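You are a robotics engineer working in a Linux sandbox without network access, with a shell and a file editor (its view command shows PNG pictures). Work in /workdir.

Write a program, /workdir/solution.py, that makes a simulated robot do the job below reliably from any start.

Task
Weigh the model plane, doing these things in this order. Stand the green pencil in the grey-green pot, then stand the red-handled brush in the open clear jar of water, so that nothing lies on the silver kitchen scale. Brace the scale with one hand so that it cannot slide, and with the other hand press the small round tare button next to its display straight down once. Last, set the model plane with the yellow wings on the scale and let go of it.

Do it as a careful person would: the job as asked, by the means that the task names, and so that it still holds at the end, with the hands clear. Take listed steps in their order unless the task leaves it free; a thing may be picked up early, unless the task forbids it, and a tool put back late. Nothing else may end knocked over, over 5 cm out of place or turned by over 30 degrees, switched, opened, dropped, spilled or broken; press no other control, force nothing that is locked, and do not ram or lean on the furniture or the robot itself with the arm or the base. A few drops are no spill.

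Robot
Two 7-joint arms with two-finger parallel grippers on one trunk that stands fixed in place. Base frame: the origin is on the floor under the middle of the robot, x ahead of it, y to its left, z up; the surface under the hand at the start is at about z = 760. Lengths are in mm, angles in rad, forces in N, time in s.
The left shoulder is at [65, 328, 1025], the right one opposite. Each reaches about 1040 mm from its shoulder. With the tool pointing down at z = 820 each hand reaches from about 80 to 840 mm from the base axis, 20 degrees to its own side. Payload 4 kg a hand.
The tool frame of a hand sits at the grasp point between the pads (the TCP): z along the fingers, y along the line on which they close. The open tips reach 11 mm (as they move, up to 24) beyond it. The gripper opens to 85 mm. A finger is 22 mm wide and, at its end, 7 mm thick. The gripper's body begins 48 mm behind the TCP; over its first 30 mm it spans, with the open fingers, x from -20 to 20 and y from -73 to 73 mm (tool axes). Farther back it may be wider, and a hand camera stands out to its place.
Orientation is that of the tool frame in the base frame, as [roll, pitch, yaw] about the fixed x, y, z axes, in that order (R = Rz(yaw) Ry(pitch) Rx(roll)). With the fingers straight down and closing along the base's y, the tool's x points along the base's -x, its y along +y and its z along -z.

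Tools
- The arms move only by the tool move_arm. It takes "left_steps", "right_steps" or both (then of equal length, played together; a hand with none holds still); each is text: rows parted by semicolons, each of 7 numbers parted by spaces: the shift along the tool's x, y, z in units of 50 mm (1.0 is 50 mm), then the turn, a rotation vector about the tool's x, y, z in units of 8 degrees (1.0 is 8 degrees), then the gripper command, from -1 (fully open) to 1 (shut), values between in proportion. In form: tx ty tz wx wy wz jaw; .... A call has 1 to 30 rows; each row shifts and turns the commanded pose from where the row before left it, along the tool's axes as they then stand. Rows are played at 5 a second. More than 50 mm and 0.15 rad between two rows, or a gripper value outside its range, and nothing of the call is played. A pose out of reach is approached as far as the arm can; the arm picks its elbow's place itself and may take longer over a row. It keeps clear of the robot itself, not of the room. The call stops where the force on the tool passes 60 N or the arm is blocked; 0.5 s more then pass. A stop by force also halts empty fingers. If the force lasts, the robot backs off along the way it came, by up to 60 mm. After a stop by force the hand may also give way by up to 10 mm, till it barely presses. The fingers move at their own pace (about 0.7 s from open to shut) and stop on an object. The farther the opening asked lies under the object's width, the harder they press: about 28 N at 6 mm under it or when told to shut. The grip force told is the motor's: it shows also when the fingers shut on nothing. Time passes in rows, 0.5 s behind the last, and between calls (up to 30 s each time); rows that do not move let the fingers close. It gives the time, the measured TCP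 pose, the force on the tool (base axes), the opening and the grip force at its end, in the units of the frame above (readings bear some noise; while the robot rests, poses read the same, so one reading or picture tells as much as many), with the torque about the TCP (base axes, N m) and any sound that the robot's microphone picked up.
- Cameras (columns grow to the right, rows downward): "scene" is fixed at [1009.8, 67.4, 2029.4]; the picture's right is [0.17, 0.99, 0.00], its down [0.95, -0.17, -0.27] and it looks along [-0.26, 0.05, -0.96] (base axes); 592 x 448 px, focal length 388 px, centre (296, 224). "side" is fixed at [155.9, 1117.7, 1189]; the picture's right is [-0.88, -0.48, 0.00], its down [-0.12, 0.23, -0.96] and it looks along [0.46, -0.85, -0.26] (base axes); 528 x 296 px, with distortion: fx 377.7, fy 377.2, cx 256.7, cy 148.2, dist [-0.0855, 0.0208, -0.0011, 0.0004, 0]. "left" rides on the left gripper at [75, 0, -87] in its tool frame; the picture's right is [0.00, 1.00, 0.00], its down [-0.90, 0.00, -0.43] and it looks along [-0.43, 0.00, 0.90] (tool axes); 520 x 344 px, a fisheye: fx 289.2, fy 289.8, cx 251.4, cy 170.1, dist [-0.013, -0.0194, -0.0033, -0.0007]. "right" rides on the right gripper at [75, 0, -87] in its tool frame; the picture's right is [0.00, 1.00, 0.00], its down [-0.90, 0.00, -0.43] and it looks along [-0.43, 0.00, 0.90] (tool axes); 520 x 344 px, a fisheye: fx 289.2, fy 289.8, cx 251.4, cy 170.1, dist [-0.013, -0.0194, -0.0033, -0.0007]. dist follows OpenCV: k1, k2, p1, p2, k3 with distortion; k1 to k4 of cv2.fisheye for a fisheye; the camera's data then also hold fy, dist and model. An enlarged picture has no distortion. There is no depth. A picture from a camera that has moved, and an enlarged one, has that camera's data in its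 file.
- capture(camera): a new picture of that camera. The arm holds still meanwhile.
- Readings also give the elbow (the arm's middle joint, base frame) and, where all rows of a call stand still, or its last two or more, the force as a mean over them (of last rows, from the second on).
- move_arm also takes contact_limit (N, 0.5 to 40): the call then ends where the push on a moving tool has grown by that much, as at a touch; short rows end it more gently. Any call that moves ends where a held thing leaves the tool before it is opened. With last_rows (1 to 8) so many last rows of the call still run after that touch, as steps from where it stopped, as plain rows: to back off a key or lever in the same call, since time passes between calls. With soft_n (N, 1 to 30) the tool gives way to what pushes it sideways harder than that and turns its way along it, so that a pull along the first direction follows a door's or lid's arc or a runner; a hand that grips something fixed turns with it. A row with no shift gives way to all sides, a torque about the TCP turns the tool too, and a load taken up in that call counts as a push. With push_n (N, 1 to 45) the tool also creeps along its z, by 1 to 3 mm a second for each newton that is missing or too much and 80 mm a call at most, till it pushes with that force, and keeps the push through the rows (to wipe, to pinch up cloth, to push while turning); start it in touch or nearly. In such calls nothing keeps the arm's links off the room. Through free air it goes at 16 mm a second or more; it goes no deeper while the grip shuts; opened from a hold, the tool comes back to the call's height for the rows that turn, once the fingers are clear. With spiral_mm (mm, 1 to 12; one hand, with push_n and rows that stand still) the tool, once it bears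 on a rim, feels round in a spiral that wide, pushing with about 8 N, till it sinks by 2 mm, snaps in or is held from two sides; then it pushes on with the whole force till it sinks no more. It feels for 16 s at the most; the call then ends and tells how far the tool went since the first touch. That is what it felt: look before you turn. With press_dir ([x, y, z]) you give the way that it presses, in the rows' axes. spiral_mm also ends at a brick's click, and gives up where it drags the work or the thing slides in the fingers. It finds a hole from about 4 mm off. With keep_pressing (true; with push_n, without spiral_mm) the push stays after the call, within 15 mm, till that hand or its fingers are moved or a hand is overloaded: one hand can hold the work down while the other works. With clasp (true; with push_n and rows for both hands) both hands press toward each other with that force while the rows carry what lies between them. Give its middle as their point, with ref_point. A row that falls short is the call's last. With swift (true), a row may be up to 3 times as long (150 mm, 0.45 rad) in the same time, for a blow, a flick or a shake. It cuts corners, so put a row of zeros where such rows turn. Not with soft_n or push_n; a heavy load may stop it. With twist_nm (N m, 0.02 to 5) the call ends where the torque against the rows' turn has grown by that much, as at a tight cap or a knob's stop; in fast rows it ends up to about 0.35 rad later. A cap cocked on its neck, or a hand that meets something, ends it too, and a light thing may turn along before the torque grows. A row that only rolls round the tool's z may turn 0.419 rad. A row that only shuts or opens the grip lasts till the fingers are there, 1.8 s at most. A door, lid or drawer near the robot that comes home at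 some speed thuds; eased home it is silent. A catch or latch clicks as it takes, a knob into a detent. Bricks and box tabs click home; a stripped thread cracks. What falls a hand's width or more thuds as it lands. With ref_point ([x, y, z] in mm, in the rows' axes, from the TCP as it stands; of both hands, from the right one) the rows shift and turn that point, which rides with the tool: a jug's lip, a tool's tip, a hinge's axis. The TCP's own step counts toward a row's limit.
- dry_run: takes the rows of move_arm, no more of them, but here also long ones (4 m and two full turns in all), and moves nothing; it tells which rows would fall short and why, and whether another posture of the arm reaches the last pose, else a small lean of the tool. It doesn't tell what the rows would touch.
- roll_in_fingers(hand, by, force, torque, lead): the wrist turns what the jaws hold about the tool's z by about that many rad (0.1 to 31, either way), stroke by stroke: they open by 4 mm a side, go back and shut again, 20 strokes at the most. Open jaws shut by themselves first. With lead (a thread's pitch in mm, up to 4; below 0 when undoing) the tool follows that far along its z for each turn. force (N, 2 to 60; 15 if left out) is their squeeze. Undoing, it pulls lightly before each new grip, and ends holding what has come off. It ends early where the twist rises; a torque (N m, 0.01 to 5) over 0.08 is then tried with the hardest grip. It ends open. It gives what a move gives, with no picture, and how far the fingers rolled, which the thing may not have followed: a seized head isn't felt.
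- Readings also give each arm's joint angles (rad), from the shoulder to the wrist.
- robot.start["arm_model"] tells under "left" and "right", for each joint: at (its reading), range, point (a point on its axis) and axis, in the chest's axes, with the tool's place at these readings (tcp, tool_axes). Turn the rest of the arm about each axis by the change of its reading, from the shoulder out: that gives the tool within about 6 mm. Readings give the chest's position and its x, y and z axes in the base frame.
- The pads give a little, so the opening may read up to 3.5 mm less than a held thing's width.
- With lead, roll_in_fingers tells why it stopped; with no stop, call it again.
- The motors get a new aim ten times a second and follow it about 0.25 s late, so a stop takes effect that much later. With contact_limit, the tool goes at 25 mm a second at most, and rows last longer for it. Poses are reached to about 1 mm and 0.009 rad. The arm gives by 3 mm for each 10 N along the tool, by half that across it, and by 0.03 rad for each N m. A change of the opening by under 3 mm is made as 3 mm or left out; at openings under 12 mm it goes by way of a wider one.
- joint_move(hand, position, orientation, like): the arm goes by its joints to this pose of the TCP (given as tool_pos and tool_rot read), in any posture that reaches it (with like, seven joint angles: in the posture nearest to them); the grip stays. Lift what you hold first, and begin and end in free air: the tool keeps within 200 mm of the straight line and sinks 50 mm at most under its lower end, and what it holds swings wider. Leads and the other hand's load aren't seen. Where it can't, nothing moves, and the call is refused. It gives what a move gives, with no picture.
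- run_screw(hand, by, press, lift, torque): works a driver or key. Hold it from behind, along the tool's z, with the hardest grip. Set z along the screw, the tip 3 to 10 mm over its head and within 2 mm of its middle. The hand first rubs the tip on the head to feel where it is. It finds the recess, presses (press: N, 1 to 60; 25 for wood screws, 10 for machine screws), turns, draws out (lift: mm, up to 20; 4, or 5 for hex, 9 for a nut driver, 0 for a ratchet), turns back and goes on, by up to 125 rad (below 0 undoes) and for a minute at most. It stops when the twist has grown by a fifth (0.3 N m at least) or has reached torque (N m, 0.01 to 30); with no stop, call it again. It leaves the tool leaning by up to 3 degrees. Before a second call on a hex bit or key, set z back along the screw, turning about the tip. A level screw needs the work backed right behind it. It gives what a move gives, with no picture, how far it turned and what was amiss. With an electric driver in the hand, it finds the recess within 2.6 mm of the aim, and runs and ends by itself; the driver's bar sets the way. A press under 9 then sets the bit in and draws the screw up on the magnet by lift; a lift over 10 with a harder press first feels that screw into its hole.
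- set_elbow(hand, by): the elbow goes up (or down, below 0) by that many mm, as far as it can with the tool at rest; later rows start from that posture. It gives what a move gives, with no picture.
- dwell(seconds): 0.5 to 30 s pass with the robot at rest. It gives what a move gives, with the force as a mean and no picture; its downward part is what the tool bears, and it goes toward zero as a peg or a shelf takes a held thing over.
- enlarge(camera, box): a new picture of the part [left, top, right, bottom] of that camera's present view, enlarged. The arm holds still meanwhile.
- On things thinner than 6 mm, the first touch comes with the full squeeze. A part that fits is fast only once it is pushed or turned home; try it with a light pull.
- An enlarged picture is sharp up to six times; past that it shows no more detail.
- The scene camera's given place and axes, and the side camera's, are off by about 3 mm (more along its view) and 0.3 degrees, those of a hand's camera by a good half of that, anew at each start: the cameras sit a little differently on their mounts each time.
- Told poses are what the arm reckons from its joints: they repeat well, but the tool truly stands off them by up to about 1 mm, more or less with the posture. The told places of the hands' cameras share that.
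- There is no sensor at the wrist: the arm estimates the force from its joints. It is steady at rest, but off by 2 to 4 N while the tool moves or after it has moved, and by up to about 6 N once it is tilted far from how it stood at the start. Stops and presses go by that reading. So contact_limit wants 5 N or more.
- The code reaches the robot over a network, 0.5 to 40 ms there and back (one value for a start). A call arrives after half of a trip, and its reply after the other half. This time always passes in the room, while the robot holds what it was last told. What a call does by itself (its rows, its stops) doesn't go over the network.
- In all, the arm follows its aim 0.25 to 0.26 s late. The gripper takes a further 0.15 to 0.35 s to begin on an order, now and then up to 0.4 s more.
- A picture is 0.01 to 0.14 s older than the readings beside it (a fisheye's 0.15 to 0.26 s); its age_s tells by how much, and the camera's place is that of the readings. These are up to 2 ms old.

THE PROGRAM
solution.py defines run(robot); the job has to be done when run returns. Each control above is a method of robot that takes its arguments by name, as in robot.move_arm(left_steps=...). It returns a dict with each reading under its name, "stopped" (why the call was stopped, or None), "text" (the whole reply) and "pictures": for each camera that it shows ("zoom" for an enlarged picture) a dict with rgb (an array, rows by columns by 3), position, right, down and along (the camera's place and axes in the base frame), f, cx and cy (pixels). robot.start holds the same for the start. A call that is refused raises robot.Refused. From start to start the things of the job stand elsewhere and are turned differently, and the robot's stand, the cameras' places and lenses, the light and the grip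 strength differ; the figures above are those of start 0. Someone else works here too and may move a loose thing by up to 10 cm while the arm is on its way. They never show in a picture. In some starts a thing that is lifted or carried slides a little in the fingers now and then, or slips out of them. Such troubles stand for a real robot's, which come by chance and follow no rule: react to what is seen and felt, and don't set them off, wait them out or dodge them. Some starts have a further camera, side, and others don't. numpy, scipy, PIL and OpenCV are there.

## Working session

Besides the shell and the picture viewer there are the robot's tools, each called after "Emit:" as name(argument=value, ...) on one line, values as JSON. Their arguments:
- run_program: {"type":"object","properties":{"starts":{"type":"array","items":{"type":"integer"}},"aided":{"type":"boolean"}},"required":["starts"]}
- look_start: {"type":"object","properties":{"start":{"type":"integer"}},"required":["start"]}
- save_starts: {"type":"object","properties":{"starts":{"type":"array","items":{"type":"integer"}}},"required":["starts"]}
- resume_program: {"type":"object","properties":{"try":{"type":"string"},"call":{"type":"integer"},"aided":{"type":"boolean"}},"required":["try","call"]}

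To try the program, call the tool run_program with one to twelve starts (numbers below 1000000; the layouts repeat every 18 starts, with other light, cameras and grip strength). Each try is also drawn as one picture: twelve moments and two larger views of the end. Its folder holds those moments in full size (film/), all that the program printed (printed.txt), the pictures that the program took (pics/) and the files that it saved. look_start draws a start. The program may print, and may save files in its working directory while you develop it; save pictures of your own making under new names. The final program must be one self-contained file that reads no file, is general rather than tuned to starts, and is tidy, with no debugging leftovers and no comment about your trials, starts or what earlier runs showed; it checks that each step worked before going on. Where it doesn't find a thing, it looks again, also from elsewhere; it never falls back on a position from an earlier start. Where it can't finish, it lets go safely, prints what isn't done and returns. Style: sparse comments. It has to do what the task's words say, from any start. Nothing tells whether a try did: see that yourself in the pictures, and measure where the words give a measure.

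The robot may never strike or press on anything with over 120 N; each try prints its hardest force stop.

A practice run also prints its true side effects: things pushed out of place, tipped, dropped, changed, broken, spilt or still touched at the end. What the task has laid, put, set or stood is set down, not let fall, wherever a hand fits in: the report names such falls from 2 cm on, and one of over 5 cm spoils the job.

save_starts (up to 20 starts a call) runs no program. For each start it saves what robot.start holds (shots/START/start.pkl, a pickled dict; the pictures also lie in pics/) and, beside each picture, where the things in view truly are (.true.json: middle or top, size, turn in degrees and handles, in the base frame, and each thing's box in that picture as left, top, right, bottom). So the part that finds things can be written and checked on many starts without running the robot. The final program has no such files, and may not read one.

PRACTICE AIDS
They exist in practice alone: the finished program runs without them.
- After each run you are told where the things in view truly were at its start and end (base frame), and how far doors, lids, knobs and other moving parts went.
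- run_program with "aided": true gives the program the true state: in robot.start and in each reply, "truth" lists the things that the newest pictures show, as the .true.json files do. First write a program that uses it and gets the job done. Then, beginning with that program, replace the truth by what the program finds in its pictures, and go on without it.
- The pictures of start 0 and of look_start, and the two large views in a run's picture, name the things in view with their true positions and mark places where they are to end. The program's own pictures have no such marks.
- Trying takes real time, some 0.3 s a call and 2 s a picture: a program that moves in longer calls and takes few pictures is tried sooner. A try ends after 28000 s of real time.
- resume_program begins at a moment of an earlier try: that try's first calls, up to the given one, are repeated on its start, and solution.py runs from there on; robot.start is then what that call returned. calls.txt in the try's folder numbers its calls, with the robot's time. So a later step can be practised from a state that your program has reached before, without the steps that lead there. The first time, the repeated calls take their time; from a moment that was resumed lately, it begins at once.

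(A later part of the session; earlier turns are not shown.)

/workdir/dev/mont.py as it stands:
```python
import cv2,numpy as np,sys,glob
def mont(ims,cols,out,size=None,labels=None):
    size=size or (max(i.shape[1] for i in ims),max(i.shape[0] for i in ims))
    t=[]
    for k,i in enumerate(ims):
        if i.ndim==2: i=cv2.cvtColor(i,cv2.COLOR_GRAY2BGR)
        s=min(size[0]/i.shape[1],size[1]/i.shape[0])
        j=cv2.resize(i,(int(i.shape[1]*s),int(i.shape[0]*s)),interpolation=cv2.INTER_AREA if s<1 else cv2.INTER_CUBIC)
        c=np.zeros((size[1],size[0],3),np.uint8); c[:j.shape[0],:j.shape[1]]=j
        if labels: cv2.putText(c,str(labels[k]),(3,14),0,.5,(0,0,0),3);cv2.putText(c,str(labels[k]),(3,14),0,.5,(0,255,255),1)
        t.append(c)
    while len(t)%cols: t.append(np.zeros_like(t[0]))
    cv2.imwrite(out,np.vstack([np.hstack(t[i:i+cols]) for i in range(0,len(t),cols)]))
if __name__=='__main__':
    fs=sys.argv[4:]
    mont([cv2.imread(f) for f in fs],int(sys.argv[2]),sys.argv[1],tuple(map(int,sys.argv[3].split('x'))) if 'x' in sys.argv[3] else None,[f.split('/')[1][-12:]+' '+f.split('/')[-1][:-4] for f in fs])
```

```bash
cd /workdir && sed -n 420,860p solution.py
```

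```text
    points = np.array([complex(x, y) for x, y in product(xs, ys)])
    return Mark(weight, kind, z, points, np.ones(len(points)))


def loop(weight, kind, radius, z=0.0, centre=0j, count=24):
    normals = np.exp(1j * circle(count))
    return Mark(weight, kind, z, centre + radius * normals,
                normals ** 2 if kind == "edge" else np.ones(count))


def border(weight, *lines, z=0.0, gap=12.0):
    points, phases = [], []
    for a, b in lines:
        count = int(abs(b - a) / gap) + 2
        points += list(np.linspace(a, b, count))
        phases += [-((b - a) / abs(b - a)) ** 2] * count
    return Mark(weight, "edge", z, np.array(points, complex), np.array(phases, complex))


def sides(x, y, corner, centre=0j):
    """The four sides of a rectangle of half sizes x and y, short of its corners."""
    return [(centre + sign * a, centre + sign * b) for sign in (1, -1) for a, b in (
        (complex(x, corner - y), complex(x, y - corner)), (complex(corner - x, y), complex(x - corner, y)))]


def flanks(*corners):
    """A line through the corners, and its mirror image in the x axis."""
    return [pair for line in (corners, np.conj(corners)) for pair in zip(line, line[1:])]


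def mirrored(values):
    return np.r_[values, np.negative(values)]


class Stick:
    """A pencil or brush. Its frame lies in the middle of the paint, x toward its working end."""
    sure = 0.45

    def __init__(self, name, colour, paint, width, tip, butt, grip, *details):
        self.name, self.colour, self.paint, self.width = name, colour, paint, width
        self.tip, self.butt, self.grip = tip, butt, grip
        self.reach, self.height = max(tip, butt), width / 2
        end, near = paint / 2, np.array([1.0, 3.0, 6.0, 10.0])
        along = np.linspace(5 - end, end - 5, 16)
        self.marks = [patch(3, colour, along, mirrored([width / 5])),
                      patch(-4, colour, along, mirrored([width / 2 + 3, width / 2 + 7])),
                      patch(1, colour, end - near, [0]), patch(-1, colour, end + near, [0]),
                      patch(1, colour, near - end, [0]), patch(-2, colour, -near - end - 1, (-3, 0, 3)),
                      *details]

    def shaft(self, count=8):
        return np.outer(np.linspace(-self.butt, self.tip, count), EAST)


class Vessel:
    """A pot or jar. Its frame lies in the middle of the rim."""
    sure = 0.4

    def __init__(self, name, radius, mouth, height, *marks):
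        self.name, self.reach, self.mouth, self.height, self.marks = name, radius, mouth, height, marks


class Scale:
    """Its frame lies in the middle of the top, y away from the display."""
    name, reach, height, sure = "scale", 120.0, 18.0, 0.4
    HALF = np.array([75.0, 95.0])
    BUTTON = np.array([48.5, -73.5, 3.0])
    # The strip that holds the display does not weigh, so a hand resting there leaves the tare true.
    BRACE = np.array([-54.0, -71.0, 0.0])
    PAN = np.array([0.0, 15.0, 0.0])
    marks = [border(3, *sides(74.5, 94.5, 22), z=-1.0, gap=16), border(1, *sides(30, 12, 4, -73j)),
             border(1.5, *flanks(67 + 90.5j, 70.5 + 87j), *flanks(-67 + 90.5j, -70.5 + 87j), z=-1.0),
             loop(1.5, "edge", 9.0, z=2.0, centre=48.5 - 73.5j, count=12),
             patch(1, "grey", np.linspace(-60, 60, 4), np.linspace(-80, 80, 4), z=-1.0)]


class Plane:
    """It lies on its back. Its frame is in the middle of the wing, x toward the tail."""
    name, reach, height, sure = "plane", 180.0, 12.0, 0.45
    nose_width = 36.0
    NOSE = np.array([-37.0, 0.0, 6.0])
    OUTLINE = np.array([*product((-15, 15), mirrored((60, 90, 125, 158)), [2]), *product((50, 90), [0], [2]),
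                        *product((135, 160), mirrored((15, 52)), [2])], float)
    BALANCE = np.array([25.0, 0.0, -12.0])
    SPAN = mirrored(np.linspace(55, 155, 6))
    marks = [patch(3, "yellow", (-20, 0, 20), SPAN), patch(-3, "yellow", (-35, 35), SPAN),
             patch(-1, "yellow", (-15, 0, 15), (-176, 176)), patch(1, "yellow", (40, 50, 60, 80), (-5, 5)),
             border(2, *sides(27, 160, 6)[::2], gap=20),
             border(1.5, *flanks(-20 + 160.5j, 22 + 168j)),
             border(1.5, *flanks(-52 + 17.5j, -30 + 17.5j), z=15.0, gap=6),
             border(1.5, *flanks(35 + 17j, 60 + 16j, 120 + 8j), z=15.0)]


PENCIL = Stick("pencil", "green", 136.0, 7.5, 84.0, 90.0, -60.0,
               patch(0.4, "red", (-88, -85, -82), [0]),
               patch(0.7, "grey", (-78, -75, -72), [0]), patch(-0.7, "grey", (72, 74, 76), [0]),
               border(1.5, *flanks(-40 + 3.7j, 64 + 3.7j)),
               border(1, *flanks(-88 + 3.7j, -76 + 3.7j), *flanks(73 + 3j, 79 + 1.5j), gap=4))
BRUSH = Stick("brush", "red", 131.0, 9.5, 124.5, 65.5, -26.0,
              patch(1.5, "red", np.linspace(15, 55, 6), mirrored((3.6, 4.4))),
              patch(-2, "red", np.linspace(-62, -46, 5), mirrored((4.2, 4.8))),
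              border(1.5, *flanks(-60 + 2.5j, 5 + 5.2j, 40 + 5.4j, 64 + 4j), gap=16),
              border(1.5, *flanks(68 + 4j, 92 + 3.8j), gap=5))
POT = Vessel("pot", 38.0, 33.0, 110.0,
             loop(2, "edge", 38.0, z=-1.0), loop(2, "edge", 34.0, z=-1.0), loop(1, "grey", 26.0, z=-1.0),
             loop(1, "edge", 38.0, z=-55.0), loop(1, "edge", 37.0, z=-106.0))
JAR = Vessel("jar", 34.0, 27.0, 88.0,
             loop(2, "edge", 28.2, z=-6.0), loop(2, "edge", 31.8, z=-7.0), loop(1, "edge", 34.0, z=-85.0),
             loop(1.5, "edge", 31.5, z=-41.0), loop(1, "grey", 25.0, z=-41.0), loop(-2, "white", 16.0, z=-41.0))
SCALE, PLANE = Scale(), Plane()


# ---------------------------------------------------------------- finding them in pictures

def project(picture, points):
    """Pixel (column, row) of each point, pixel centres at whole numbers."""
    offset = np.asarray(points, float) - picture["position"]
    x, y, z = (offset @ picture[axis] for axis in ("right", "down", "along"))
    if picture.get("model") == "fisheye":
        radius = np.hypot(x, y) + 1e-9
        angle = np.minimum(np.arctan2(radius, z), 1.35)
        scale = angle * np.polyval([*picture["dist"][::-1], 1], angle ** 2) / radius
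    else:
        scale = 1 / np.maximum(z, 1.0)
    return np.stack([picture["cx"] + picture["f"] * x * scale,
                     picture["cy"] + picture.get("fy", picture["f"]) * y * scale], -1) - 0.5


def sample(picture, points):
    """Log colours at a grid of points, and which of them lie inside the picture."""
    pixels = project(picture, points).clip(-9, 9999).astype(np.float32)
    rgb = cv2.remap(np.float32(picture["rgb"]), pixels, None, cv2.INTER_LINEAR, None, cv2.BORDER_REPLICATE)
    seen = ((pixels > 1) & (pixels < np.array(picture["rgb"].shape[1::-1]) - 2)).all(-1)
    return np.log(rgb + 12), seen


def ramp(values, low, high):
    return ((values - low) / (high - low)).clip(0, 1)


def blur(image, sigma):
    return cv2.GaussianBlur(image, (0, 0), sigma)


def tint(kind, colours):
    r, g, b = np.moveaxis(colours, -1, 0)
    if kind == "green":
        return np.minimum(g - r + np.minimum(g - b, 0.4) / 2, 3 * (g - b) + 0.1)
    if kind == "red":
        return (r - g - np.abs(g - b)) / 2
    return np.minimum(r, g) - b - 2 * np.abs(r - g)


def stands_out(tints, around):
    return ramp(tints - np.maximum(around, 0), 0.05, 0.22)


def evidence(kind, colours, pitch):
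    """How much each place shows a colour (0 to 1), or an edge (its doubled direction as the phase)."""
    if kind == "edge":
        gy, gx = np.gradient(blur(colours, 1.0), axis=(0, 1))
        tensor = blur(np.dstack([(gx * gx - gy * gy).sum(2), (2 * gx * gy).sum(2),
                                 (gx * gx + gy * gy).sum(2)]), 1.5)
        return (tensor[..., 0] + 1j * tensor[..., 1]) / (cv2.dilate(tensor[..., 2], np.ones((5, 5))) + 0.001)
    if kind == "grey":
        return ramp(np.abs(colours[..., 0] - colours[..., 2]), 0.7, 0.3)
    if kind == "white":
        return ramp(colours.mean(2) - np.median(colours.mean(2)), 0.5, 0.9)
    tints = tint(kind, colours)
    if kind == "yellow":
        return ramp(tints, 0.15, 0.6)
    return stands_out(tints, cv2.morphologyEx(tints, cv2.MORPH_OPEN, np.ones([int(16 / pitch) | 1] * 2)))


def fits(picture, thing, frame, spread, twist, step):
    """Scores the thing at a grid of places and turns in the frame's plane; gives the best few."""
    cells = np.ceil(np.broadcast_to(spread, 2) / step).astype(int)
    pad = int(max(np.abs(mark.points).max() for mark in thing.marks) / step) + 2
    x, y = np.meshgrid(*(np.arange(-2 * n, 2 * n + 1) * step / 2 for n in cells + pad))
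    layers = {z: sample(picture, frame.world(np.dstack([x, y, np.full_like(x, z)])))
              for z in {mark.z for mark in thing.marks}}
    maps = {(kind, z): (evidence(kind, layers[z][0], step / 2) * layers[z][1])[::2, ::2].copy()
            for kind, z in {(mark.kind, mark.z) for mark in thing.marks}}
    seen = np.float32(layers[thing.marks[0].z][1][::2, ::2])
    whole = sum(max(mark.weight, 0) for mark in thing.marks)
    count = 0 if isinstance(thing, Vessel) else int(twist * thing.reach / step / 1.5) + 1
    yaws = np.linspace(-twist, twist, 2 * count + 1) * bool(count)
    width, height = 2 * cells + 1
    best, best_yaw = np.full((height, width), -9, np.float32), np.zeros((height, width))
    for yaw in yaws:
        score, shown = np.zeros((2, height, width), np.float32)
        for mark in thing.marks:
            share = mark.weight / len(mark.points)
            factors = share * (np.conj(mark.phases * np.exp(2j * yaw)) if mark.kind == "edge" else mark.phases)
            places = np.round(mark.points * np.exp(1j * yaw) / step) + complex(pad, pad)
            for place, factor in zip(places.tolist(), factors.tolist()):
                window = np.s_[int(place.imag):int(place.imag) + height, int(place.real):int(place.real) + width]
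                score += (maps[mark.kind, mark.z][window] * factor).real
                if share > 0:
                    shown += seen[window] * share
        score /= np.maximum(shown, 0.65 * whole)
        best_yaw[score > best] = yaw
        best = np.maximum(best, score)
    found = []
    for _ in range(4):
        _, score, _, (column, row) = cv2.minMaxLoc(best)
        found.append((score, Pose(frame.world([*(np.array([column, row]) - cells) * step, 0]),
                                  frame.R @ turn(UP, best_yaw[row, column]))))
        cv2.circle(best, (column, row), int(thing.reach / 2 / step), -9, -1)
    return found


def lean_in(picture, stick, vessel, rim):
    """Points along the part of a stick that stands out of the vessel, or None if none does."""
    crossings, axes = np.swapaxes([
        (rim + heading(azimuth) * (vessel.mouth - inset), leaning(azimuth + skew, np.pi - lean)[:, 2])
        for azimuth, inset, skew, lean in product(circle(60), (2, 6), (-0.4, 0, 0.4), (0.3, 0.45, 0.6))], 0, 1)
    inside = (vessel.height - 5) / axes[:, 2:]
    painted = stick.tip + stick.paint / 2 - inside
    along = np.hstack([np.linspace(0, 1, 12) * painted - 8, painted + (12, 18, 24, 30)])
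    line = crossings[:, None] + along[..., None] * axes[:, None]
    across = np.cross(axes, unit(rim - picture["position"]))
    apparent = np.linalg.norm(across, axis=1)
    aside = (across / apparent[:, None])[:, None] * (stick.width / 2 + 5)
    middle, left, right = (tint(stick.colour, sample(picture, line + k * aside)[0]) for k in (0, 1, -1))
    paint = stands_out(middle, np.maximum(left, right))
    scores = (paint[:, :12].mean(1) - paint[:, 12:].mean(1) / 2 - 0.35) * np.sqrt(apparent)
    best = scores.argmax()
    if scores[best] <= 0:
        return None
    return crossings[best] + np.linspace(0, stick.tip + stick.butt - inside[best], 5) * axes[best]


class Eyes:
    """Looks for things with the scene camera or a hand's camera."""

    def __init__(self, robot, arms):
        self.robot, self.arms = robot, arms
        self.first = robot.start["pictures"]
        self.first_pose = {hand: arms.pose(hand) for hand in HANDS}

    def camera(self, name):
        data = dict(self.first[name])
        if name in HANDS:
            then, now = self.first_pose[name], self.arms.pose(name)
            data["position"] = now.world(then.local(data["position"]))
            for axis in ("right", "down", "along"):
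                data[axis] = now.R @ then.R.T @ data[axis]
        return data

    def box(self, name, frame, radius):
        """The part of the view that holds a disc in the frame's plane; None if that is most of it."""
        data = self.camera(name)
        size = np.array(data["rgb"].shape[1::-1])
        pixels = project(data, frame.world(ring(0, radius, 16))).clip(0, size)
        shape = np.full(2, 300) if name in HANDS else size
        share = max((np.ptp(pixels, axis=0) / shape).max(), 1 / 6)
        if share > 0.9:
            return None
        half = shape * share / 2
        middle = ((pixels.min(0) + pixels.max(0)) / 2).clip(half, size - half)
        return [int(round(x)) for x in (*(middle - half), *(middle + half))]

    def picture(self, name, frame, radius):
        box = self.box(name, frame, radius)
        if box is None:
            return self.robot.capture(camera=name)["pictures"][name]
        return self.robot.enlarge(camera=name, box=box)["pictures"]["zoom"]

    def refit(self, thing, name, pose):
        """The score and exact pose of a thing that should be at about this pose."""
        return fits(self.picture(name, pose, thing.reach + 42), thing, pose, 18, 0.09, 1.0)[0]

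    def seek(self, thing, name, frame, spread, twist=np.pi, taken=()):
        """Searches an area of the frame's plane and takes a closer look at the likely places."""
        wide = self.picture(name, frame, np.max(spread) + thing.reach)
        rough = [fit for fit in fits(wide, thing, frame, spread, twist, 3.0)
                 if all(apart(fit[1].p, place) > 55 for place in taken)]
        flips = [0] if isinstance(thing, Vessel) or twist < np.pi else [0, np.pi]
        close = [(thing.sure, None)]
        for score, pose in rough:
            if score > max(0.2, 0.6 * rough[0][0]) and max(close, key=itemgetter(0))[0] < thing.sure + 0.25:
                view = name, pose, thing.reach + 40
                picture = self.picture(*view) if self.box(*view) else wide
                close += [fits(picture, thing, Pose(pose.p, pose.R @ turn(UP, flip)), 10, 0.07, 1.0)[0]
                          for flip in flips]
        return max(close, key=itemgetter(0))[1]

    def has_sight(self, eye, points, blocking, across):
        target = points.mean(0)
        posts = [post for post in self.arms.obstacles() if apart(post, target) > 60]
        return ((across is None or abs(unit(target - eye) @ across) > 0.5)
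                and gap_to_posts(spheres(np.linspace(eye, points, 24), 3), posts) > 0
                and gap_to_sight(blocking, eye, points) > 0)

    def viewpoints(self, hand, points, blocking, beside, across=None):
        """Plans from which the hand's camera sees the points, facing the plane `across` if given."""
        plans = []
        for azimuth, slope, distance in product(circle(24), (0.55, 0.8, 1.1), (340, 450, 580)):
            sight = leaning(azimuth, np.pi / 2 - slope)[:, 2]
            eye = points.mean(0) - distance * sight
            if sight[0] < -0.5 or not self.has_sight(eye, points, blocking, across):
                continue
            facing = 0.0 if across is None else abs(sight @ across)
            for roll, squint in product(circle(8), (0.2, 0.4)):
                R = leaning(azimuth, np.pi / 2 - slope, roll) @ turn(NORTH, squint)
                plan = self.arms.plan(hand, [Pose.placing(HAND_SPHERES[0, :3], eye, R)], WIDE_OPEN)
                gap = plan and gap_between(plan.body, beside)
                if plan and gap > 45 and gap_to_sight(plan.body[1:], eye, points) > 0:
                    plans.append(plan._replace(
                        cost=plan.cost + distance / np.sin(slope) / 600 + 1.5 * (squint - facing)
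                        + 3 * np.exp(-gap / 80)))
        return cheapest(plans)

    def watch(self, hand, points, across=None):
        """Brings the hand's camera to bear on the points, unless it sees them as it stands."""
        camera, other = self.camera(hand), self.arms.body(OTHER[hand])
        blocking = other[other[:, 3] > 20]
        share = project(camera, points) / camera["rgb"].shape[1::-1]
        self.arms.grip(hand, WIDE_OPEN)
        if not (((share > 0.02) & (share < (0.98, 0.75))).all()
                and self.has_sight(camera["position"], points, blocking, across)):
            self.arms.take_up(self.viewpoints(hand, points, blocking, other, across), "look")


# ---------------------------------------------------------------- the job

ATTEMPTS = 8
NEARBY = 135.0
PARTLY_HIDDEN = 0.75
STICK_OPENING = 30.0
PLANE_OPENING = 62.0
CRUISE = CLUTTER + 35
LEAN = 0.3
FLOOR = TABLE + 5.0
WORK_MIDDLE, WORK_SPREAD = np.array([560.0, -40.0, TABLE]), np.array([400.0, 600.0])


class Job:
    def __init__(self, robot):
        self.arms = Arms(robot)
        self.eyes = Eyes(robot, self.arms)
        self.setbacks = Trouble, robot.Refused
        self.where = {}
        self.home = {}
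        self.standing = {}
        self.way_back = None
        self.tared = False

    # ------------------------------------------------------------ keeping track of things

    def over_scale(self, point, margin=0.0):
        return SCALE in self.where and (np.abs(self.where[SCALE].local(point)[:2]) < SCALE.HALF + margin).all()

    def surface(self, point, margin=0.0):
        return TABLE + SCALE.height * self.over_scale(point, margin)

    def remember(self, thing, pose):
        if isinstance(thing, Vessel):
            self.arms.posts[thing] = [(*pose.p[:2], thing.reach, pose.p[2])]
        elif thing is not SCALE:
            pose = Pose(at_height(pose.p, self.surface(pose.world(EAST * 10)) + thing.height), pose.R)
        self.where[thing] = pose
        return pose

    def search(self, thing, camera, middle, spread):
        taken = [pose.p for other, pose in self.where.items() if {thing, other} == {POT, JAR}]
        level = TABLE + thing.height + SCALE.height / 2 * isinstance(thing, Stick)
        return self.eyes.seek(thing, camera, Pose.flat(at_height(middle, level), 0), spread,
                              taken=taken if thing is JAR else ())

    def sightings(self, thing):
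        """Ever wider looks: where it was, the whole table, then part by part, then with the hands."""
        if thing in self.where and thing in (POT, JAR, SCALE):
            yield self.search(thing, "scene", self.where[thing].p, NEARBY)
        yield self.search(thing, "scene", WORK_MIDDLE, WORK_SPREAD)
        last = self.where[thing].p if thing in self.where else WORK_MIDDLE
        parts = sorted((WORK_MIDDLE + (x, y, 0) for x, y in product((-200, 200), (-400, 0, 400))),
                       key=lambda part: apart(part, last))
        for part in parts:
            yield self.search(thing, "scene", part, 210)
        for part in parts:
            hand = "left" if part[1] > 0 else "right"
            with suppress(Trouble):
                self.eyes.watch(hand, ring(part + UP * 120, 150))
                yield self.search(thing, hand, part, 210)

    def survey(self, *things):
        for thing in things:
            self.arms.park_both()
            pose = next(filter(None, self.sightings(thing)), None)
            if pose is None:
                raise Trouble(f"the {thing.name} is nowhere to be seen")
            self.remember(thing, pose)
            if thing in self.standing:
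                self.sticks_out(self.standing[thing], thing, "scene")

    def track(self, thing, *cameras):
        """Measures a thing again, and follows it if it has been moved."""
        matches = []
        for camera in cameras:
            matches.append(self.eyes.refit(thing, camera, self.where[thing]))
            score, pose = max(matches, key=itemgetter(0))
            found = pose if score > thing.sure + 0.1 else self.search(thing, camera, pose.p, NEARBY)
            if found:
                same = score > PARTLY_HIDDEN * thing.sure and apart(found.p, pose.p) < 15
                return self.remember(thing, pose if same else found)
        if score > PARTLY_HIDDEN * thing.sure:
            return self.remember(thing, pose)
        raise Trouble(f"the {thing.name} has been moved out of sight")

    def confirm(self, thing, *cameras):
        """Measures a thing again that has to be about where it was."""
        last, pose = self.where[thing], self.track(thing, *cameras)
        if not pose.near(last, 40, 0.2):
            raise Trouble(f"the {thing.name} has been moved")
        return pose

    def sticks_out(self, stick, vessel, camera):
        rim = self.where[vessel]
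        shaft = lean_in(self.eyes.picture(camera, rim.shifted(UP * 30), 100), stick, vessel, rim.p)
        if shaft is not None:
            self.arms.posts[stick] = [(x, y, 10.0, z) for x, y, z in shaft]
        return shaft is not None

    def close_in(self, plan, thing, pose_for, height):
        """Brings the hand down to a height over its goal, measuring the thing on the way."""
        arms = self.arms
        for _ in range(4):
            pose = pose_for(self.confirm(thing, plan.hand))
            if pose.shifted(UP * height).near(arms.aim[plan.hand], 13, 0.07):
                return pose
            arms.move(plan.hand, pose.shifted(UP * height), step=25, rest=1)
        raise Trouble(f"the {thing.name} does not keep still")

    # ------------------------------------------------------------ pencil and brush

    @staticmethod
    def grasp_pose(stick, grip, tilt, roll, lying):
        """The fingers lean toward the working end and pinch the stick with their lowest corners."""
        R = leaning(lying.yaw, tilt, roll)
```

```bash
cd /workdir && sed -n 860,1270p solution.py
```

```text
        R = leaning(lying.yaw, tilt, roll)
        return Pose.placing(lowest_corner(R), lying.world([grip, 0, -stick.height]), R)

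    @staticmethod
    def in_fingers(pose, lying):
        """The stick's frame in the tool frame; the jaws keep it in the tool's x-z plane."""
        axis = unit(lying.R[:, 0] @ pose.R * [1, 0, 1])
        normal = -NORTH * np.sign(axis[0])
        return Pose(pose.local(lying.p) * [1, 0, 1], np.column_stack([axis, np.cross(normal, axis), normal]))

    def insertion(self, vessel, held, stick, azimuth):
        """Tool poses with the held stick over the vessel, in its mouth and on its floor."""
        axis, normal = leaning(azimuth, LEAN)[:, 2], np.cross(UP, heading(azimuth))
        R = np.column_stack([axis, np.cross(normal, axis), normal]) @ held.R.T
        rim = self.where[vessel].p
        tips = (rim + UP * 35, rim - UP * 20, at_height(rim, FLOOR))
        over, mouth, floor = (Pose.placing(held.world(EAST * stick.tip), tip + heading(azimuth) * ahead, R)
                              for tip, ahead in zip(tips, (0, 3, 15)))
        short = max(rim[2] + 3 - floor.world(lowest_corner(R))[2], 0)
        if short > 14:
            raise Trouble(f"the {stick.name} is held too near its end")
        return [over, mouth, floor.shifted(UP * short)]

    def insertions(self, hand, vessel, held, stick, beside=None):
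        return cheapest(self.arms.plan(hand, self.insertion(vessel, held, stick, azimuth),
                                       STICK_OPENING, beside, vessel) for azimuth in circle(24))

    def mouth_and_shaft(self, vessel, stick, frame):
        return np.vstack([ring(self.where[vessel].p, vessel.mouth, 4), frame.world(stick.shaft(5)[2:])])

    def choose_grasp(self, stick, vessel):
        """The way to take the stick, the way to put it in, and where the other hand watches from."""
        arms, lying, options = self.arms, self.where[stick], []
        for hand, tilt, roll in product(HANDS, (0.35, 0.15, 0.55), (0.0, np.pi)):
            pose_for = partial(self.grasp_pose, stick, stick.grip, tilt, roll)
            pose = pose_for(lying)
            pick = arms.plan(hand, [pose.shifted(UP * 120), pose], STICK_OPENING)
            if pick:
                held = self.in_fingers(pose, lying)
                options += [(pick.cost + put.cost + 2 * abs(tilt - 0.35) + 0.8 * (pick.bend != put.bend),
                             pick, put, held, pose_for)
                            for put in self.insertions(hand, vessel, held, stick)]
        watched = []
        for cost, pick, put, held, pose_for in sorted(options, key=itemgetter(0)):
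            hand, over = put.hand, put.poses[0]
            way = np.vstack([pick.body, put.body, arms.sweep(hand, arms.joints(hand), pick.postures[0], (), 6),
                             arms.sweep(hand, pick.postures[0], put.postures[0], held.world(stick.shaft()), 8)])
            views = self.eyes.viewpoints(
                OTHER[hand], self.mouth_and_shaft(vessel, stick, over.carrying(held)),
                arms.chain[hand].body(put.postures[0], 0), way, over.R[:, 1])
            view = next(filter(arms.route_to, views[:6]), None)
            if view:
                watched.append((cost + 0.6 * view.cost, pick, pose_for, put, view))
            if len(watched) == 8:
                break
        return min(watched, key=itemgetter(0))[1:] if watched else None

    def pick_stick(self, plan, stick, pose_for):
        arms, hand = self.arms, plan.hand
        pose = self.close_in(plan, stick, pose_for, 45)
        lying = self.where[stick]
        step_up = max(self.surface(pose.world(FINGERTIP), 25) - lying.p[2] + stick.height, 0)
        arms.move(hand, pose.shifted(UP * (15 + step_up)), pose.shifted(UP * (3 + step_up)), step=12, rest=2)
        touch = arms.touch_down(hand, 7 + step_up)
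        if touch:
            arms.move(hand, touch.shifted(UP * 1.3), rest=1)
        self.way_back = grasp = arms.aim[hand]
        arms.grip(hand, 0.0)
        if not arms.holds(hand) or arms.opening(hand) > 1.6 * stick.width:
            raise Trouble(f"the fingers missed the {stick.name}")
        held = self.in_fingers(grasp, lying)
        arms.load[hand] = held.world(stick.shaft())
        arms.move(hand, grasp.shifted(UP * 20), grasp.shifted(UP * 100), step=25)
        return held

    def look_in_hand(self, stick, hand, held):
        """The stick's frame in the tool frame, as the other hand's camera sees it."""
        tool = self.arms.pose(hand)
        score, seen = self.eyes.refit(stick, OTHER[hand], tool.carrying(held))
        if score < stick.sure + 0.2:
            seen = self.eyes.seek(stick, OTHER[hand], tool.carrying(held), 70, 1.2)
        if seen is None or abs(seen.local(tool.world(FINGERTIP / 3))[1]) > 28:
            raise Trouble(f"the {stick.name} cannot be seen in the fingers")
        held = tool.seeing(seen)
        self.arms.load[hand] = held.world(stick.shaft())
        return held

    def put_in(self, plan, stick, vessel, held):
        """Lowers the stick into the vessel, looking at both before each stage."""
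        arms, hand, watcher = self.arms, plan.hand, OTHER[plan.hand]
        azimuth = bearing(plan.poses[0].R @ held.R[:, 0])
        plans = [arms.plan(hand, self.insertion(vessel, held, stick, azimuth), STICK_OPENING, skip=vessel) or plan]
        for _ in range(ATTEMPTS):
            plan = arms.take_up(plans, f"stand the {stick.name} in the {vessel.name}")
            azimuth = bearing(plan.poses[0].R @ held.R[:, 0])
            tool = arms.aim[hand]
            self.eyes.watch(watcher, self.mouth_and_shaft(vessel, stick, tool.carrying(held)), tool.R[:, 1])
            for stage in range(3):
                self.track(vessel, watcher, "scene")
                if stage < 2:
                    held = self.look_in_hand(stick, hand, held)
                over, mouth, floor = poses = self.insertion(vessel, held, stick, azimuth)
                if not poses[stage].carrying(held).near(arms.aim[hand].carrying(held), 14, 0.12):
                    break
                if stage == 0:
                    arms.move(hand, over, mouth, step=15, rest=1)
                elif stage == 1:
                    arms.play(hand, [floor], step=5, rest=1, contact_limit=6)
                else:
                    arms.release(hand, STICK_OPENING)
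                    self.standing[vessel] = stick
                    back = arms.aim[hand].shifted(-60 * floor.R[:, 2])
                    arms.move(hand, back, back.shifted(UP * 80), step=20)
                    return
            if stage:
                arms.move(hand, tool, step=15)
            plans = self.insertions(hand, vessel, held, stick, arms.body(watcher))
        raise Trouble(f"the {stick.name} could not be lined up with the {vessel.name}")

    def fetch(self, stick):
        """Takes a stick that lies too awkwardly by any part of it and lays it back on the scale."""
        arms, options = self.arms, []
        home = self.where[SCALE].carrying(self.home[stick])
        for hand, grip, tilt, roll in product(HANDS, (0, 30, -30, 55, -55, 75), (0.1, 0.35, -0.35, 0.6, -0.6),
                                              (0, np.pi)):
            pose_for = partial(self.grasp_pose, stick, min(grip, stick.tip - 22), tilt, roll)
            pick, put = (arms.plan(hand, [pose.shifted(UP * 120), pose], STICK_OPENING)
                         for pose in (pose_for(self.where[stick]), pose_for(home)))
            if pick and put:
                options.append((2 * pick.cost + put.cost + abs(tilt) + (pick.bend != put.bend), pick, pose_for))
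        for _, pick, pose_for in sorted(options, key=itemgetter(0)):
            if arms.route_to(pick):
                arms.grip(pick.hand, STICK_OPENING)
                arms.take_up([pick], f"fetch the {stick.name}")
                self.pick_stick(pick, stick, pose_for)
                self.lay_down(pick.hand, pose_for(home))
                return arms.release(pick.hand, STICK_OPENING)
        raise Trouble(f"no arm can take the {stick.name}")

    def stand(self, stick, vessel):
        arms = self.arms
        self.survey(POT, JAR, SCALE, stick)
        self.home.setdefault(stick, self.where[SCALE].seeing(self.where[stick]))
        choice = self.choose_grasp(stick, vessel)
        if choice is None:
            return self.fetch(stick)
        pick, pose_for, put, view = choice
        arms.grip(pick.hand, STICK_OPENING)
        arms.grip(OTHER[pick.hand], WIDE_OPEN)
        arms.take_up([view], f"watch the {vessel.name}")
        arms.take_up([pick], f"take the {stick.name}")
        self.put_in(put, stick, vessel, self.pick_stick(pick, stick, pose_for))

    def stands_in(self, stick, vessel):
        """Whether the stick stands in the vessel; one view alone could show it lying behind."""
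        self.survey(vessel)
        signs = (vessel in self.standing) + self.sticks_out(stick, vessel, "scene")
        for hand, views_left in (("right", 2), ("left", 1)):
            if signs < 2 <= signs + views_left:
                with suppress(Trouble):
                    rim = self.where[vessel].p
                    self.arms.park(OTHER[hand])
                    self.eyes.watch(hand, np.vstack([ring(rim + UP * 50, 50), rim - UP * 60]))
                    self.track(vessel, hand)
                    signs += self.sticks_out(stick, vessel, hand)
        if signs < 2:
            self.standing.pop(vessel, None)
            self.arms.posts.pop(stick, None)
        else:
            self.standing[vessel] = stick
        return vessel in self.standing

    # ------------------------------------------------------------ taring

    @staticmethod
    def touch_pose(spot, R, scale):
        return Pose.placing(lowest_corner(R), scale.world(spot), R)

    def touches(self, hand, spot, tilts):
        """Plans for the shut fingers to come down on a spot of the scale; the first tilt is preferred."""
        scale, plans = self.where[SCALE], []
        for azimuth, tilt, roll in product(scale.yaw + circle(12), tilts, (0, np.pi)):
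            pose = self.touch_pose(spot, leaning(azimuth, tilt, roll), scale)
            plan = (tilt or not roll) and self.arms.plan(hand, [pose.shifted(UP * 90), pose], 0)
            if plan:
                plans.append(plan._replace(cost=plan.cost + 4 * abs(tilt - tilts[0])))
        return plans

    def choose_hands(self):
        """Plans for the hand that presses the button and for the one that braces the scale."""
        arms, pairs = self.arms, []
        for hand in HANDS:
            presses = self.touches(hand, SCALE.BUTTON, (0.0, 0.25, 0.5))
            for brace in self.touches(OTHER[hand], SCALE.BRACE, (0.5, 0.35, 0.65)):
                resting = arms.chain[brace.hand].body(brace.postures[1], 0)
                for press in presses:
                    gap = gap_between(press.body, resting)
                    if gap > 25:
                        pairs.append((press.cost + brace.cost + 4 * np.exp(-gap / 30), press, brace, resting))
        for _, press, brace, resting in sorted(pairs, key=itemgetter(0))[:30]:
            if arms.route_to(brace) and arms.route_to(press, resting):
                return press, brace
        raise Trouble("the two hands cannot both reach the scale")

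    def brace(self, plan):
        arms, hand = self.arms, plan.hand
        arms.take_up([plan], "brace the scale")
        pose = self.close_in(plan, SCALE, partial(self.touch_pose, SCALE.BRACE, plan.poses[0].R), 25)
        arms.move(hand, pose.shifted(UP * 15), pose.shifted(UP * 3), step=12, rest=2)
        free = arms.lift_force(hand)
        if arms.touch_down(hand, 10) is None:
            raise Trouble("the bracing hand did not find the scale")
        arms.play(hand, [], rest=8, push_n=10, keep_pressing=True, press_dir=(-UP @ pose.R).tolist())
        return free

    def tare(self):
        arms = self.arms
        self.survey(POT, JAR, SCALE)
        for hand in HANDS:
            arms.grip(hand, 0.0)
        press, brace = self.choose_hands()
        unbraced, hand = self.brace(brace), press.hand
        arms.take_up([press], "press the button")
        scale = self.confirm(SCALE, hand, brace.hand)
        pose = self.touch_pose(SCALE.BUTTON, press.poses[0].R, scale)
        arms.move(hand, pose.shifted(UP * 30), pose.shifted(UP * 4), step=20, rest=2)
        resting = arms.pose(brace.hand)
        if (arms.lift_force(brace.hand) - unbraced < 4
                or apart(resting.p, self.touch_pose(SCALE.BRACE, resting.R, scale).p) > 12):
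            raise Trouble("the scale is not braced")
        free = arms.lift_force(hand)
        for depth in (6.5, 1.5, 1.5, 1.5, 1.5, 1.5):
            self.tared |= "click" in arms.nudge(hand, -UP * depth, step=3, rest=1)["text"]
            if arms.lift_force(hand) - free > (6 if self.tared else 12):
                break
        arms.move(hand, pose.shifted(UP * 90), step=25)
        arms.wait(3)
        arms.park(hand)
        arms.aim[brace.hand] = arms.pose(brace.hand)
        arms.nudge(brace.hand, UP * 90)

    def is_tared(self):
        return self.tared

    # ------------------------------------------------------------ the plane

    @staticmethod
    def nose_grasp(tilt, roll, plane):
        return Pose.placing(FINGERTIP, plane.world(PLANE.NOSE), leaning(plane.yaw, tilt, roll))

    def on_pan(self, yaw):
        return Pose.placing(PLANE.BALANCE, self.where[SCALE].world(SCALE.PAN), turn(UP, yaw))

    def headings(self):
        """Ways round for the plane on the scale, each with a cost for the clutter that it overhangs."""
        scale = self.where[SCALE]
        x, y = np.meshgrid(*[np.arange(-240, 241, 1.5)] * 2)
        colours, _ = sample(self.eyes.picture("scene", scale, 240), scale.world(np.dstack([x, y, 0 * x])))
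        gy, gx = np.gradient(blur(colours, 1.0), axis=(0, 1))
        outside = (np.abs(x) > SCALE.HALF[0] + 20) | (np.abs(y) > SCALE.HALF[1] + 20)
        clutter = blur(ramp(np.hypot(gx, gy).max(2), 0.08, 0.16) * outside, 12)
        options = []
        for change in np.arange(-15, 16) * 0.2:
            outline = self.on_pan(self.where[PLANE].yaw + change).world(PLANE.OUTLINE)
            columns, rows = np.int32((scale.local(outline)[:, :2].T + 240) / 1.5)
            gap = gap_to_posts(spheres(outline, 14), self.arms.obstacles())
            if gap > 12:
                options.append((25 * clutter[rows, columns].mean() + 0.4 * abs(change) + 3 * np.exp(-gap / 30),
                                self.where[PLANE].yaw + change))
        return sorted(options)[:12]

    def choose_carry(self):
        plane, options = self.where[PLANE], []
        for (cost, yaw), hand, tilt, roll in product(self.headings(), HANDS, (0.1, 0.25, 0.4, 0.55), (0, np.pi)):
            pose_for = partial(self.nose_grasp, tilt, roll)
            take, put = pose_for(plane), pose_for(self.on_pan(yaw))
            plan = self.arms.plan(hand, [take.shifted(UP * CRUISE), take, take.toward(put, 0.5).shifted(UP * CRUISE),
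                                         put.shifted(UP * 100), put], PLANE_OPENING)
            if plan:
                options.append((plan.cost + cost + 0.5 * tilt + 0.2 * roll, plan, pose_for, yaw))
        for _, plan, pose_for, yaw in sorted(options, key=itemgetter(0)):
            if self.arms.route_to(plan):
                return plan, pose_for, yaw
        raise Trouble("no arm can take the plane to the scale")

    def pick_plane(self, plan, pose_for):
        arms, hand = self.arms, plan.hand
        self.way_back = grasp = self.close_in(plan, PLANE, pose_for, 40)
        arms.move(hand, grasp.shifted(UP * 30))
        arms.move(hand, grasp, step=5, rest=1, contact_limit=6)
        arms.grip(hand, PLANE.nose_width - 5)
        if not arms.holds(hand) or abs(arms.opening(hand) - PLANE.nose_width) > 6:
            raise Trouble("the fingers missed the plane's nose")
        plane = self.where[PLANE]
        arms.load[hand] = grasp.local(plane.world(PLANE.OUTLINE))
        # The outer wing tip may touch something: draw it away before lifting.
        aside = 10 * plane.R[:, 1] * np.sign(plane.local(WORK_MIDDLE)[1])
        arms.move(hand, grasp.shifted(UP * 4), grasp.shifted(UP * 8 + aside), step=6)
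        arms.move(hand, grasp.shifted(UP * CRUISE + aside), step=20)

    def fly(self, hand, goal):
        """Carries the plane level to a pose, high enough to clear what stands on the way."""
        arms, here = self.arms, self.arms.aim[hand]
        for height in self.way_back.p[2] + CRUISE + np.arange(0, 151, 25):
            first, last = (Pose(at_height(pose.p, height), pose.R) for pose in (here, goal))
            swept = [first.toward(last, share).world(arms.load[hand]) for share in np.linspace(0, 1, 25)]
            if gap_to_posts(spheres(swept, 14), arms.obstacles()) > 10:
                return arms.move(hand, first, last, goal, step=25, rest=1)
        raise Trouble("there is no clear way for the plane")

    def land(self, hand, landing):
        """Sets the plane down, and lets go once the scale is seen to be still under it."""
        arms, borne = self.arms, False
        for _ in range(ATTEMPTS):
            self.track(SCALE, OTHER[hand], "scene")
            goal = landing()
            if apart(goal.p, arms.aim[hand].p) > 12:
                if gap_to_posts(spheres(goal.world(arms.load[hand]), 14), arms.obstacles()) < 0:
                    raise Trouble("the wings no longer fit beside the scale")
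                self.fly(hand, goal.shifted(UP * 55))
                arms.move(hand, goal.shifted(UP * 25), step=10, rest=2)
                borne = False
            elif borne:
                arms.release(hand, PLANE_OPENING)
                arms.nudge(hand, UP * 100, step=20)
                return
            else:
                borne = arms.touch_down(hand, 50) is not None
                if not borne:
                    raise Trouble("the plane did not come down on the scale")
        raise Trouble("the scale does not keep still")

    def weigh(self):
        arms = self.arms
        self.survey(POT, JAR, SCALE, PLANE)
        plan, pose_for, yaw = self.choose_carry()
        hand, watcher = plan.hand, OTHER[plan.hand]
        arms.grip(hand, PLANE_OPENING)
        arms.grip(watcher, WIDE_OPEN)
        arms.take_up([plan], "take the plane")
        way = np.vstack([plan.body, spheres(self.where[SCALE].p, 230)])
        with suppress(Trouble):
            arms.take_up(self.eyes.viewpoints(watcher, ring(self.where[SCALE].p, 60, 4),
                                              arms.chain[hand].body(plan.postures[-2], 0), way), "watch the scale")
        self.pick_plane(plan, pose_for)
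        self.land(hand, lambda: pose_for(self.on_pan(yaw)))

    def is_weighed(self):
        self.arms.park_both()
        scale = self.track(SCALE, "scene")
        plane = self.eyes.seek(PLANE, "scene", self.on_pan(0), 70)
        return plane is not None and apart(plane.world(PLANE.BALANCE), scale.world(SCALE.PAN)) < 30

    # ------------------------------------------------------------ retries

    def lay_down(self, hand, pose):
        """Brings what the hand holds down to about this pose, until it is borne."""
        arms, above = self.arms, pose.shifted(UP * 30)
        if apart(above.p, arms.aim[hand].p) > 40:
            with suppress(Trouble):
                arms.park(OTHER[hand])
            arms.take_up([arms.plan(hand, [above], 0)], "lay it down")
        arms.move(hand, above, pose.shifted(UP * 12), step=10, rest=2)
        arms.touch_down(hand, 35)

    def let_go(self):
        """Lays back whatever is still held and lifts both hands clear."""
        arms = self.arms
        for hand in HANDS:
            arms.aim[hand] = arms.pose(hand)
            if len(arms.load[hand]) and arms.holds(hand):
                self.lay_down(hand, self.way_back)
            if len(arms.load[hand]) or arms.holds(hand):
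                arms.release(hand, max(arms.opening(hand), 8) + 22)
            if arms.aim[hand].p[2] < TABLE + CLUTTER:
                arms.nudge(hand, UP * 70, step=20)

    def persist(self, step, is_done):
        """Tries a step until its result is seen; tells whether it was."""
        for _ in range(ATTEMPTS):
            try:
                self.let_go()
                step()
            except self.setbacks as trouble:
                print(f"Setback: {trouble}.")
            with suppress(*self.setbacks):
                self.let_go()
                if is_done():
                    return True
        return False


def run(robot):
    job = Job(robot)
    steps = [(f"stand the {stick.name} in the {vessel.name}",
              partial(job.stand, stick, vessel), partial(job.stands_in, stick, vessel))
             for stick, vessel in ((PENCIL, POT), (BRUSH, JAR))]
    steps += [("tare the scale", job.tare, job.is_tared),
              ("set the plane on the scale", job.weigh, job.is_weighed)]
    for index, (_, step, is_done) in enumerate(steps):
        if not job.persist(step, is_done):
            print("Not done: " + "; ".join(name for name, _, _ in steps[index:]) + ".")
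            return
    print("Done: the plane lies on the tared scale.")
```

View /workdir/runs/016_start119/film.png

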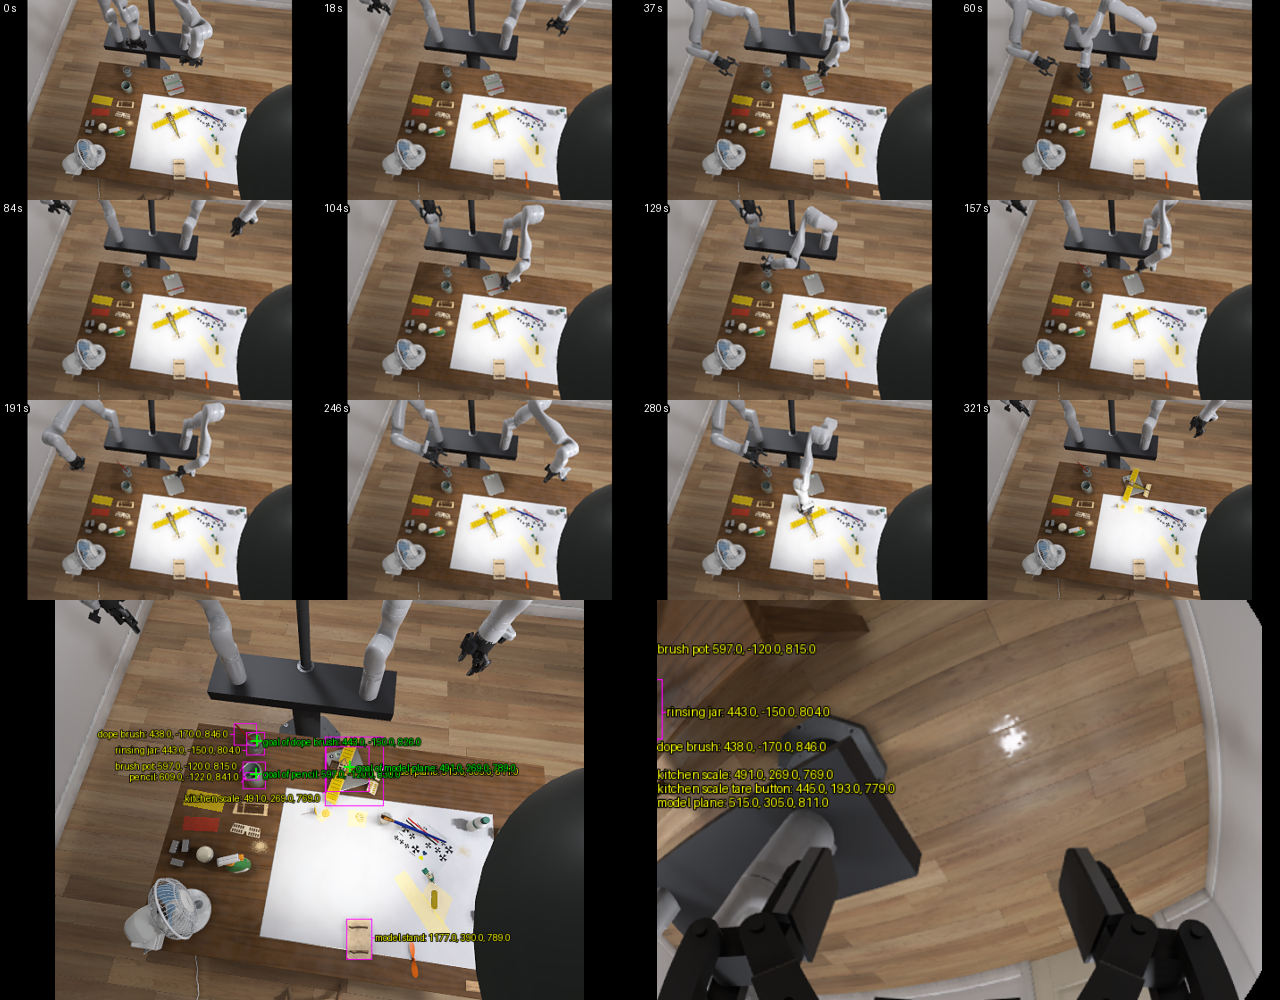

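```bash
cd /workdir && export OMP_NUM_THREADS=1 OPENBLAS_NUM_THREADS=1; cut -c1-200 runs/016_start119/calls.txt | tail -75; for s in $(seq 108 119); do ls runs/016_start$s/pics/*zoom.png | tail -1; done > /tmp/l.txt; python dev/mont.py view/m.png 4 400x302 $(cat /tmp/l.txt)
```

```text
139 199.8 s enlarge
140 199.9 s enlarge
141 200.0 s enlarge
142 200.1 s enlarge
143 200.5 s enlarge
144 200.9 s enlarge
145 210.1 s enlarge
146 210.9 s enlarge
147 212.9 s move_arm
148 214.8 s move_arm
149 217.5 s joint_move
150 220.1 s joint_move
151 231.5 s joint_move
152 231.5 s capture
153 233.5 s move_arm
154 233.5 s capture
155 234.7 s move_arm
156 236.8 s move_arm
157 238.9 s move_arm
158 240.0 s move_arm
159 241.8 s move_arm
160 243.3 s move_arm
161 246.1 s joint_move
162 248.6 s joint_move
163 252.8 s joint_move
164 252.9 s enlarge
165 253.1 s enlarge
166 253.6 s enlarge
167 253.7 s enlarge
168 253.7 s enlarge
169 253.8 s enlarge
170 253.9 s enlarge
171 254.0 s enlarge
172 254.1 s enlarge
173 254.1 s enlarge
174 254.2 s enlarge
175 254.7 s enlarge
176 255.2 s enlarge
177 264.7 s enlarge
178 265.4 s enlarge
179 267.1 s move_arm
180 269.9 s joint_move
181 272.6 s joint_move
182 277.8 s joint_move
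183 277.8 s capture
184 279.8 s move_arm
185 279.8 s capture
186 281.0 s move_arm
187 283.1 s move_arm
188 285.1 s move_arm
189 286.3 s move_arm
190 288.0 s move_arm
191 288.1 s enlarge
192 292.0 s move_arm
193 293.7 s move_arm
194 293.8 s enlarge
195 295.1 s move_arm
196 296.3 s move_arm
197 297.4 s move_arm
198 298.5 s move_arm
199 299.6 s move_arm
200 300.8 s move_arm
201 301.9 s move_arm
202 303.0 s move_arm
203 304.1 s move_arm
204 305.3 s move_arm
205 306.4 s move_arm
206 306.4 s enlarge
207 308.4 s move_arm
208 310.1 s move_arm
209 315.9 s joint_move
210 320.2 s joint_move
211 320.2 s enlarge
212 320.5 s enlarge
213 321.1 s enlarge
```

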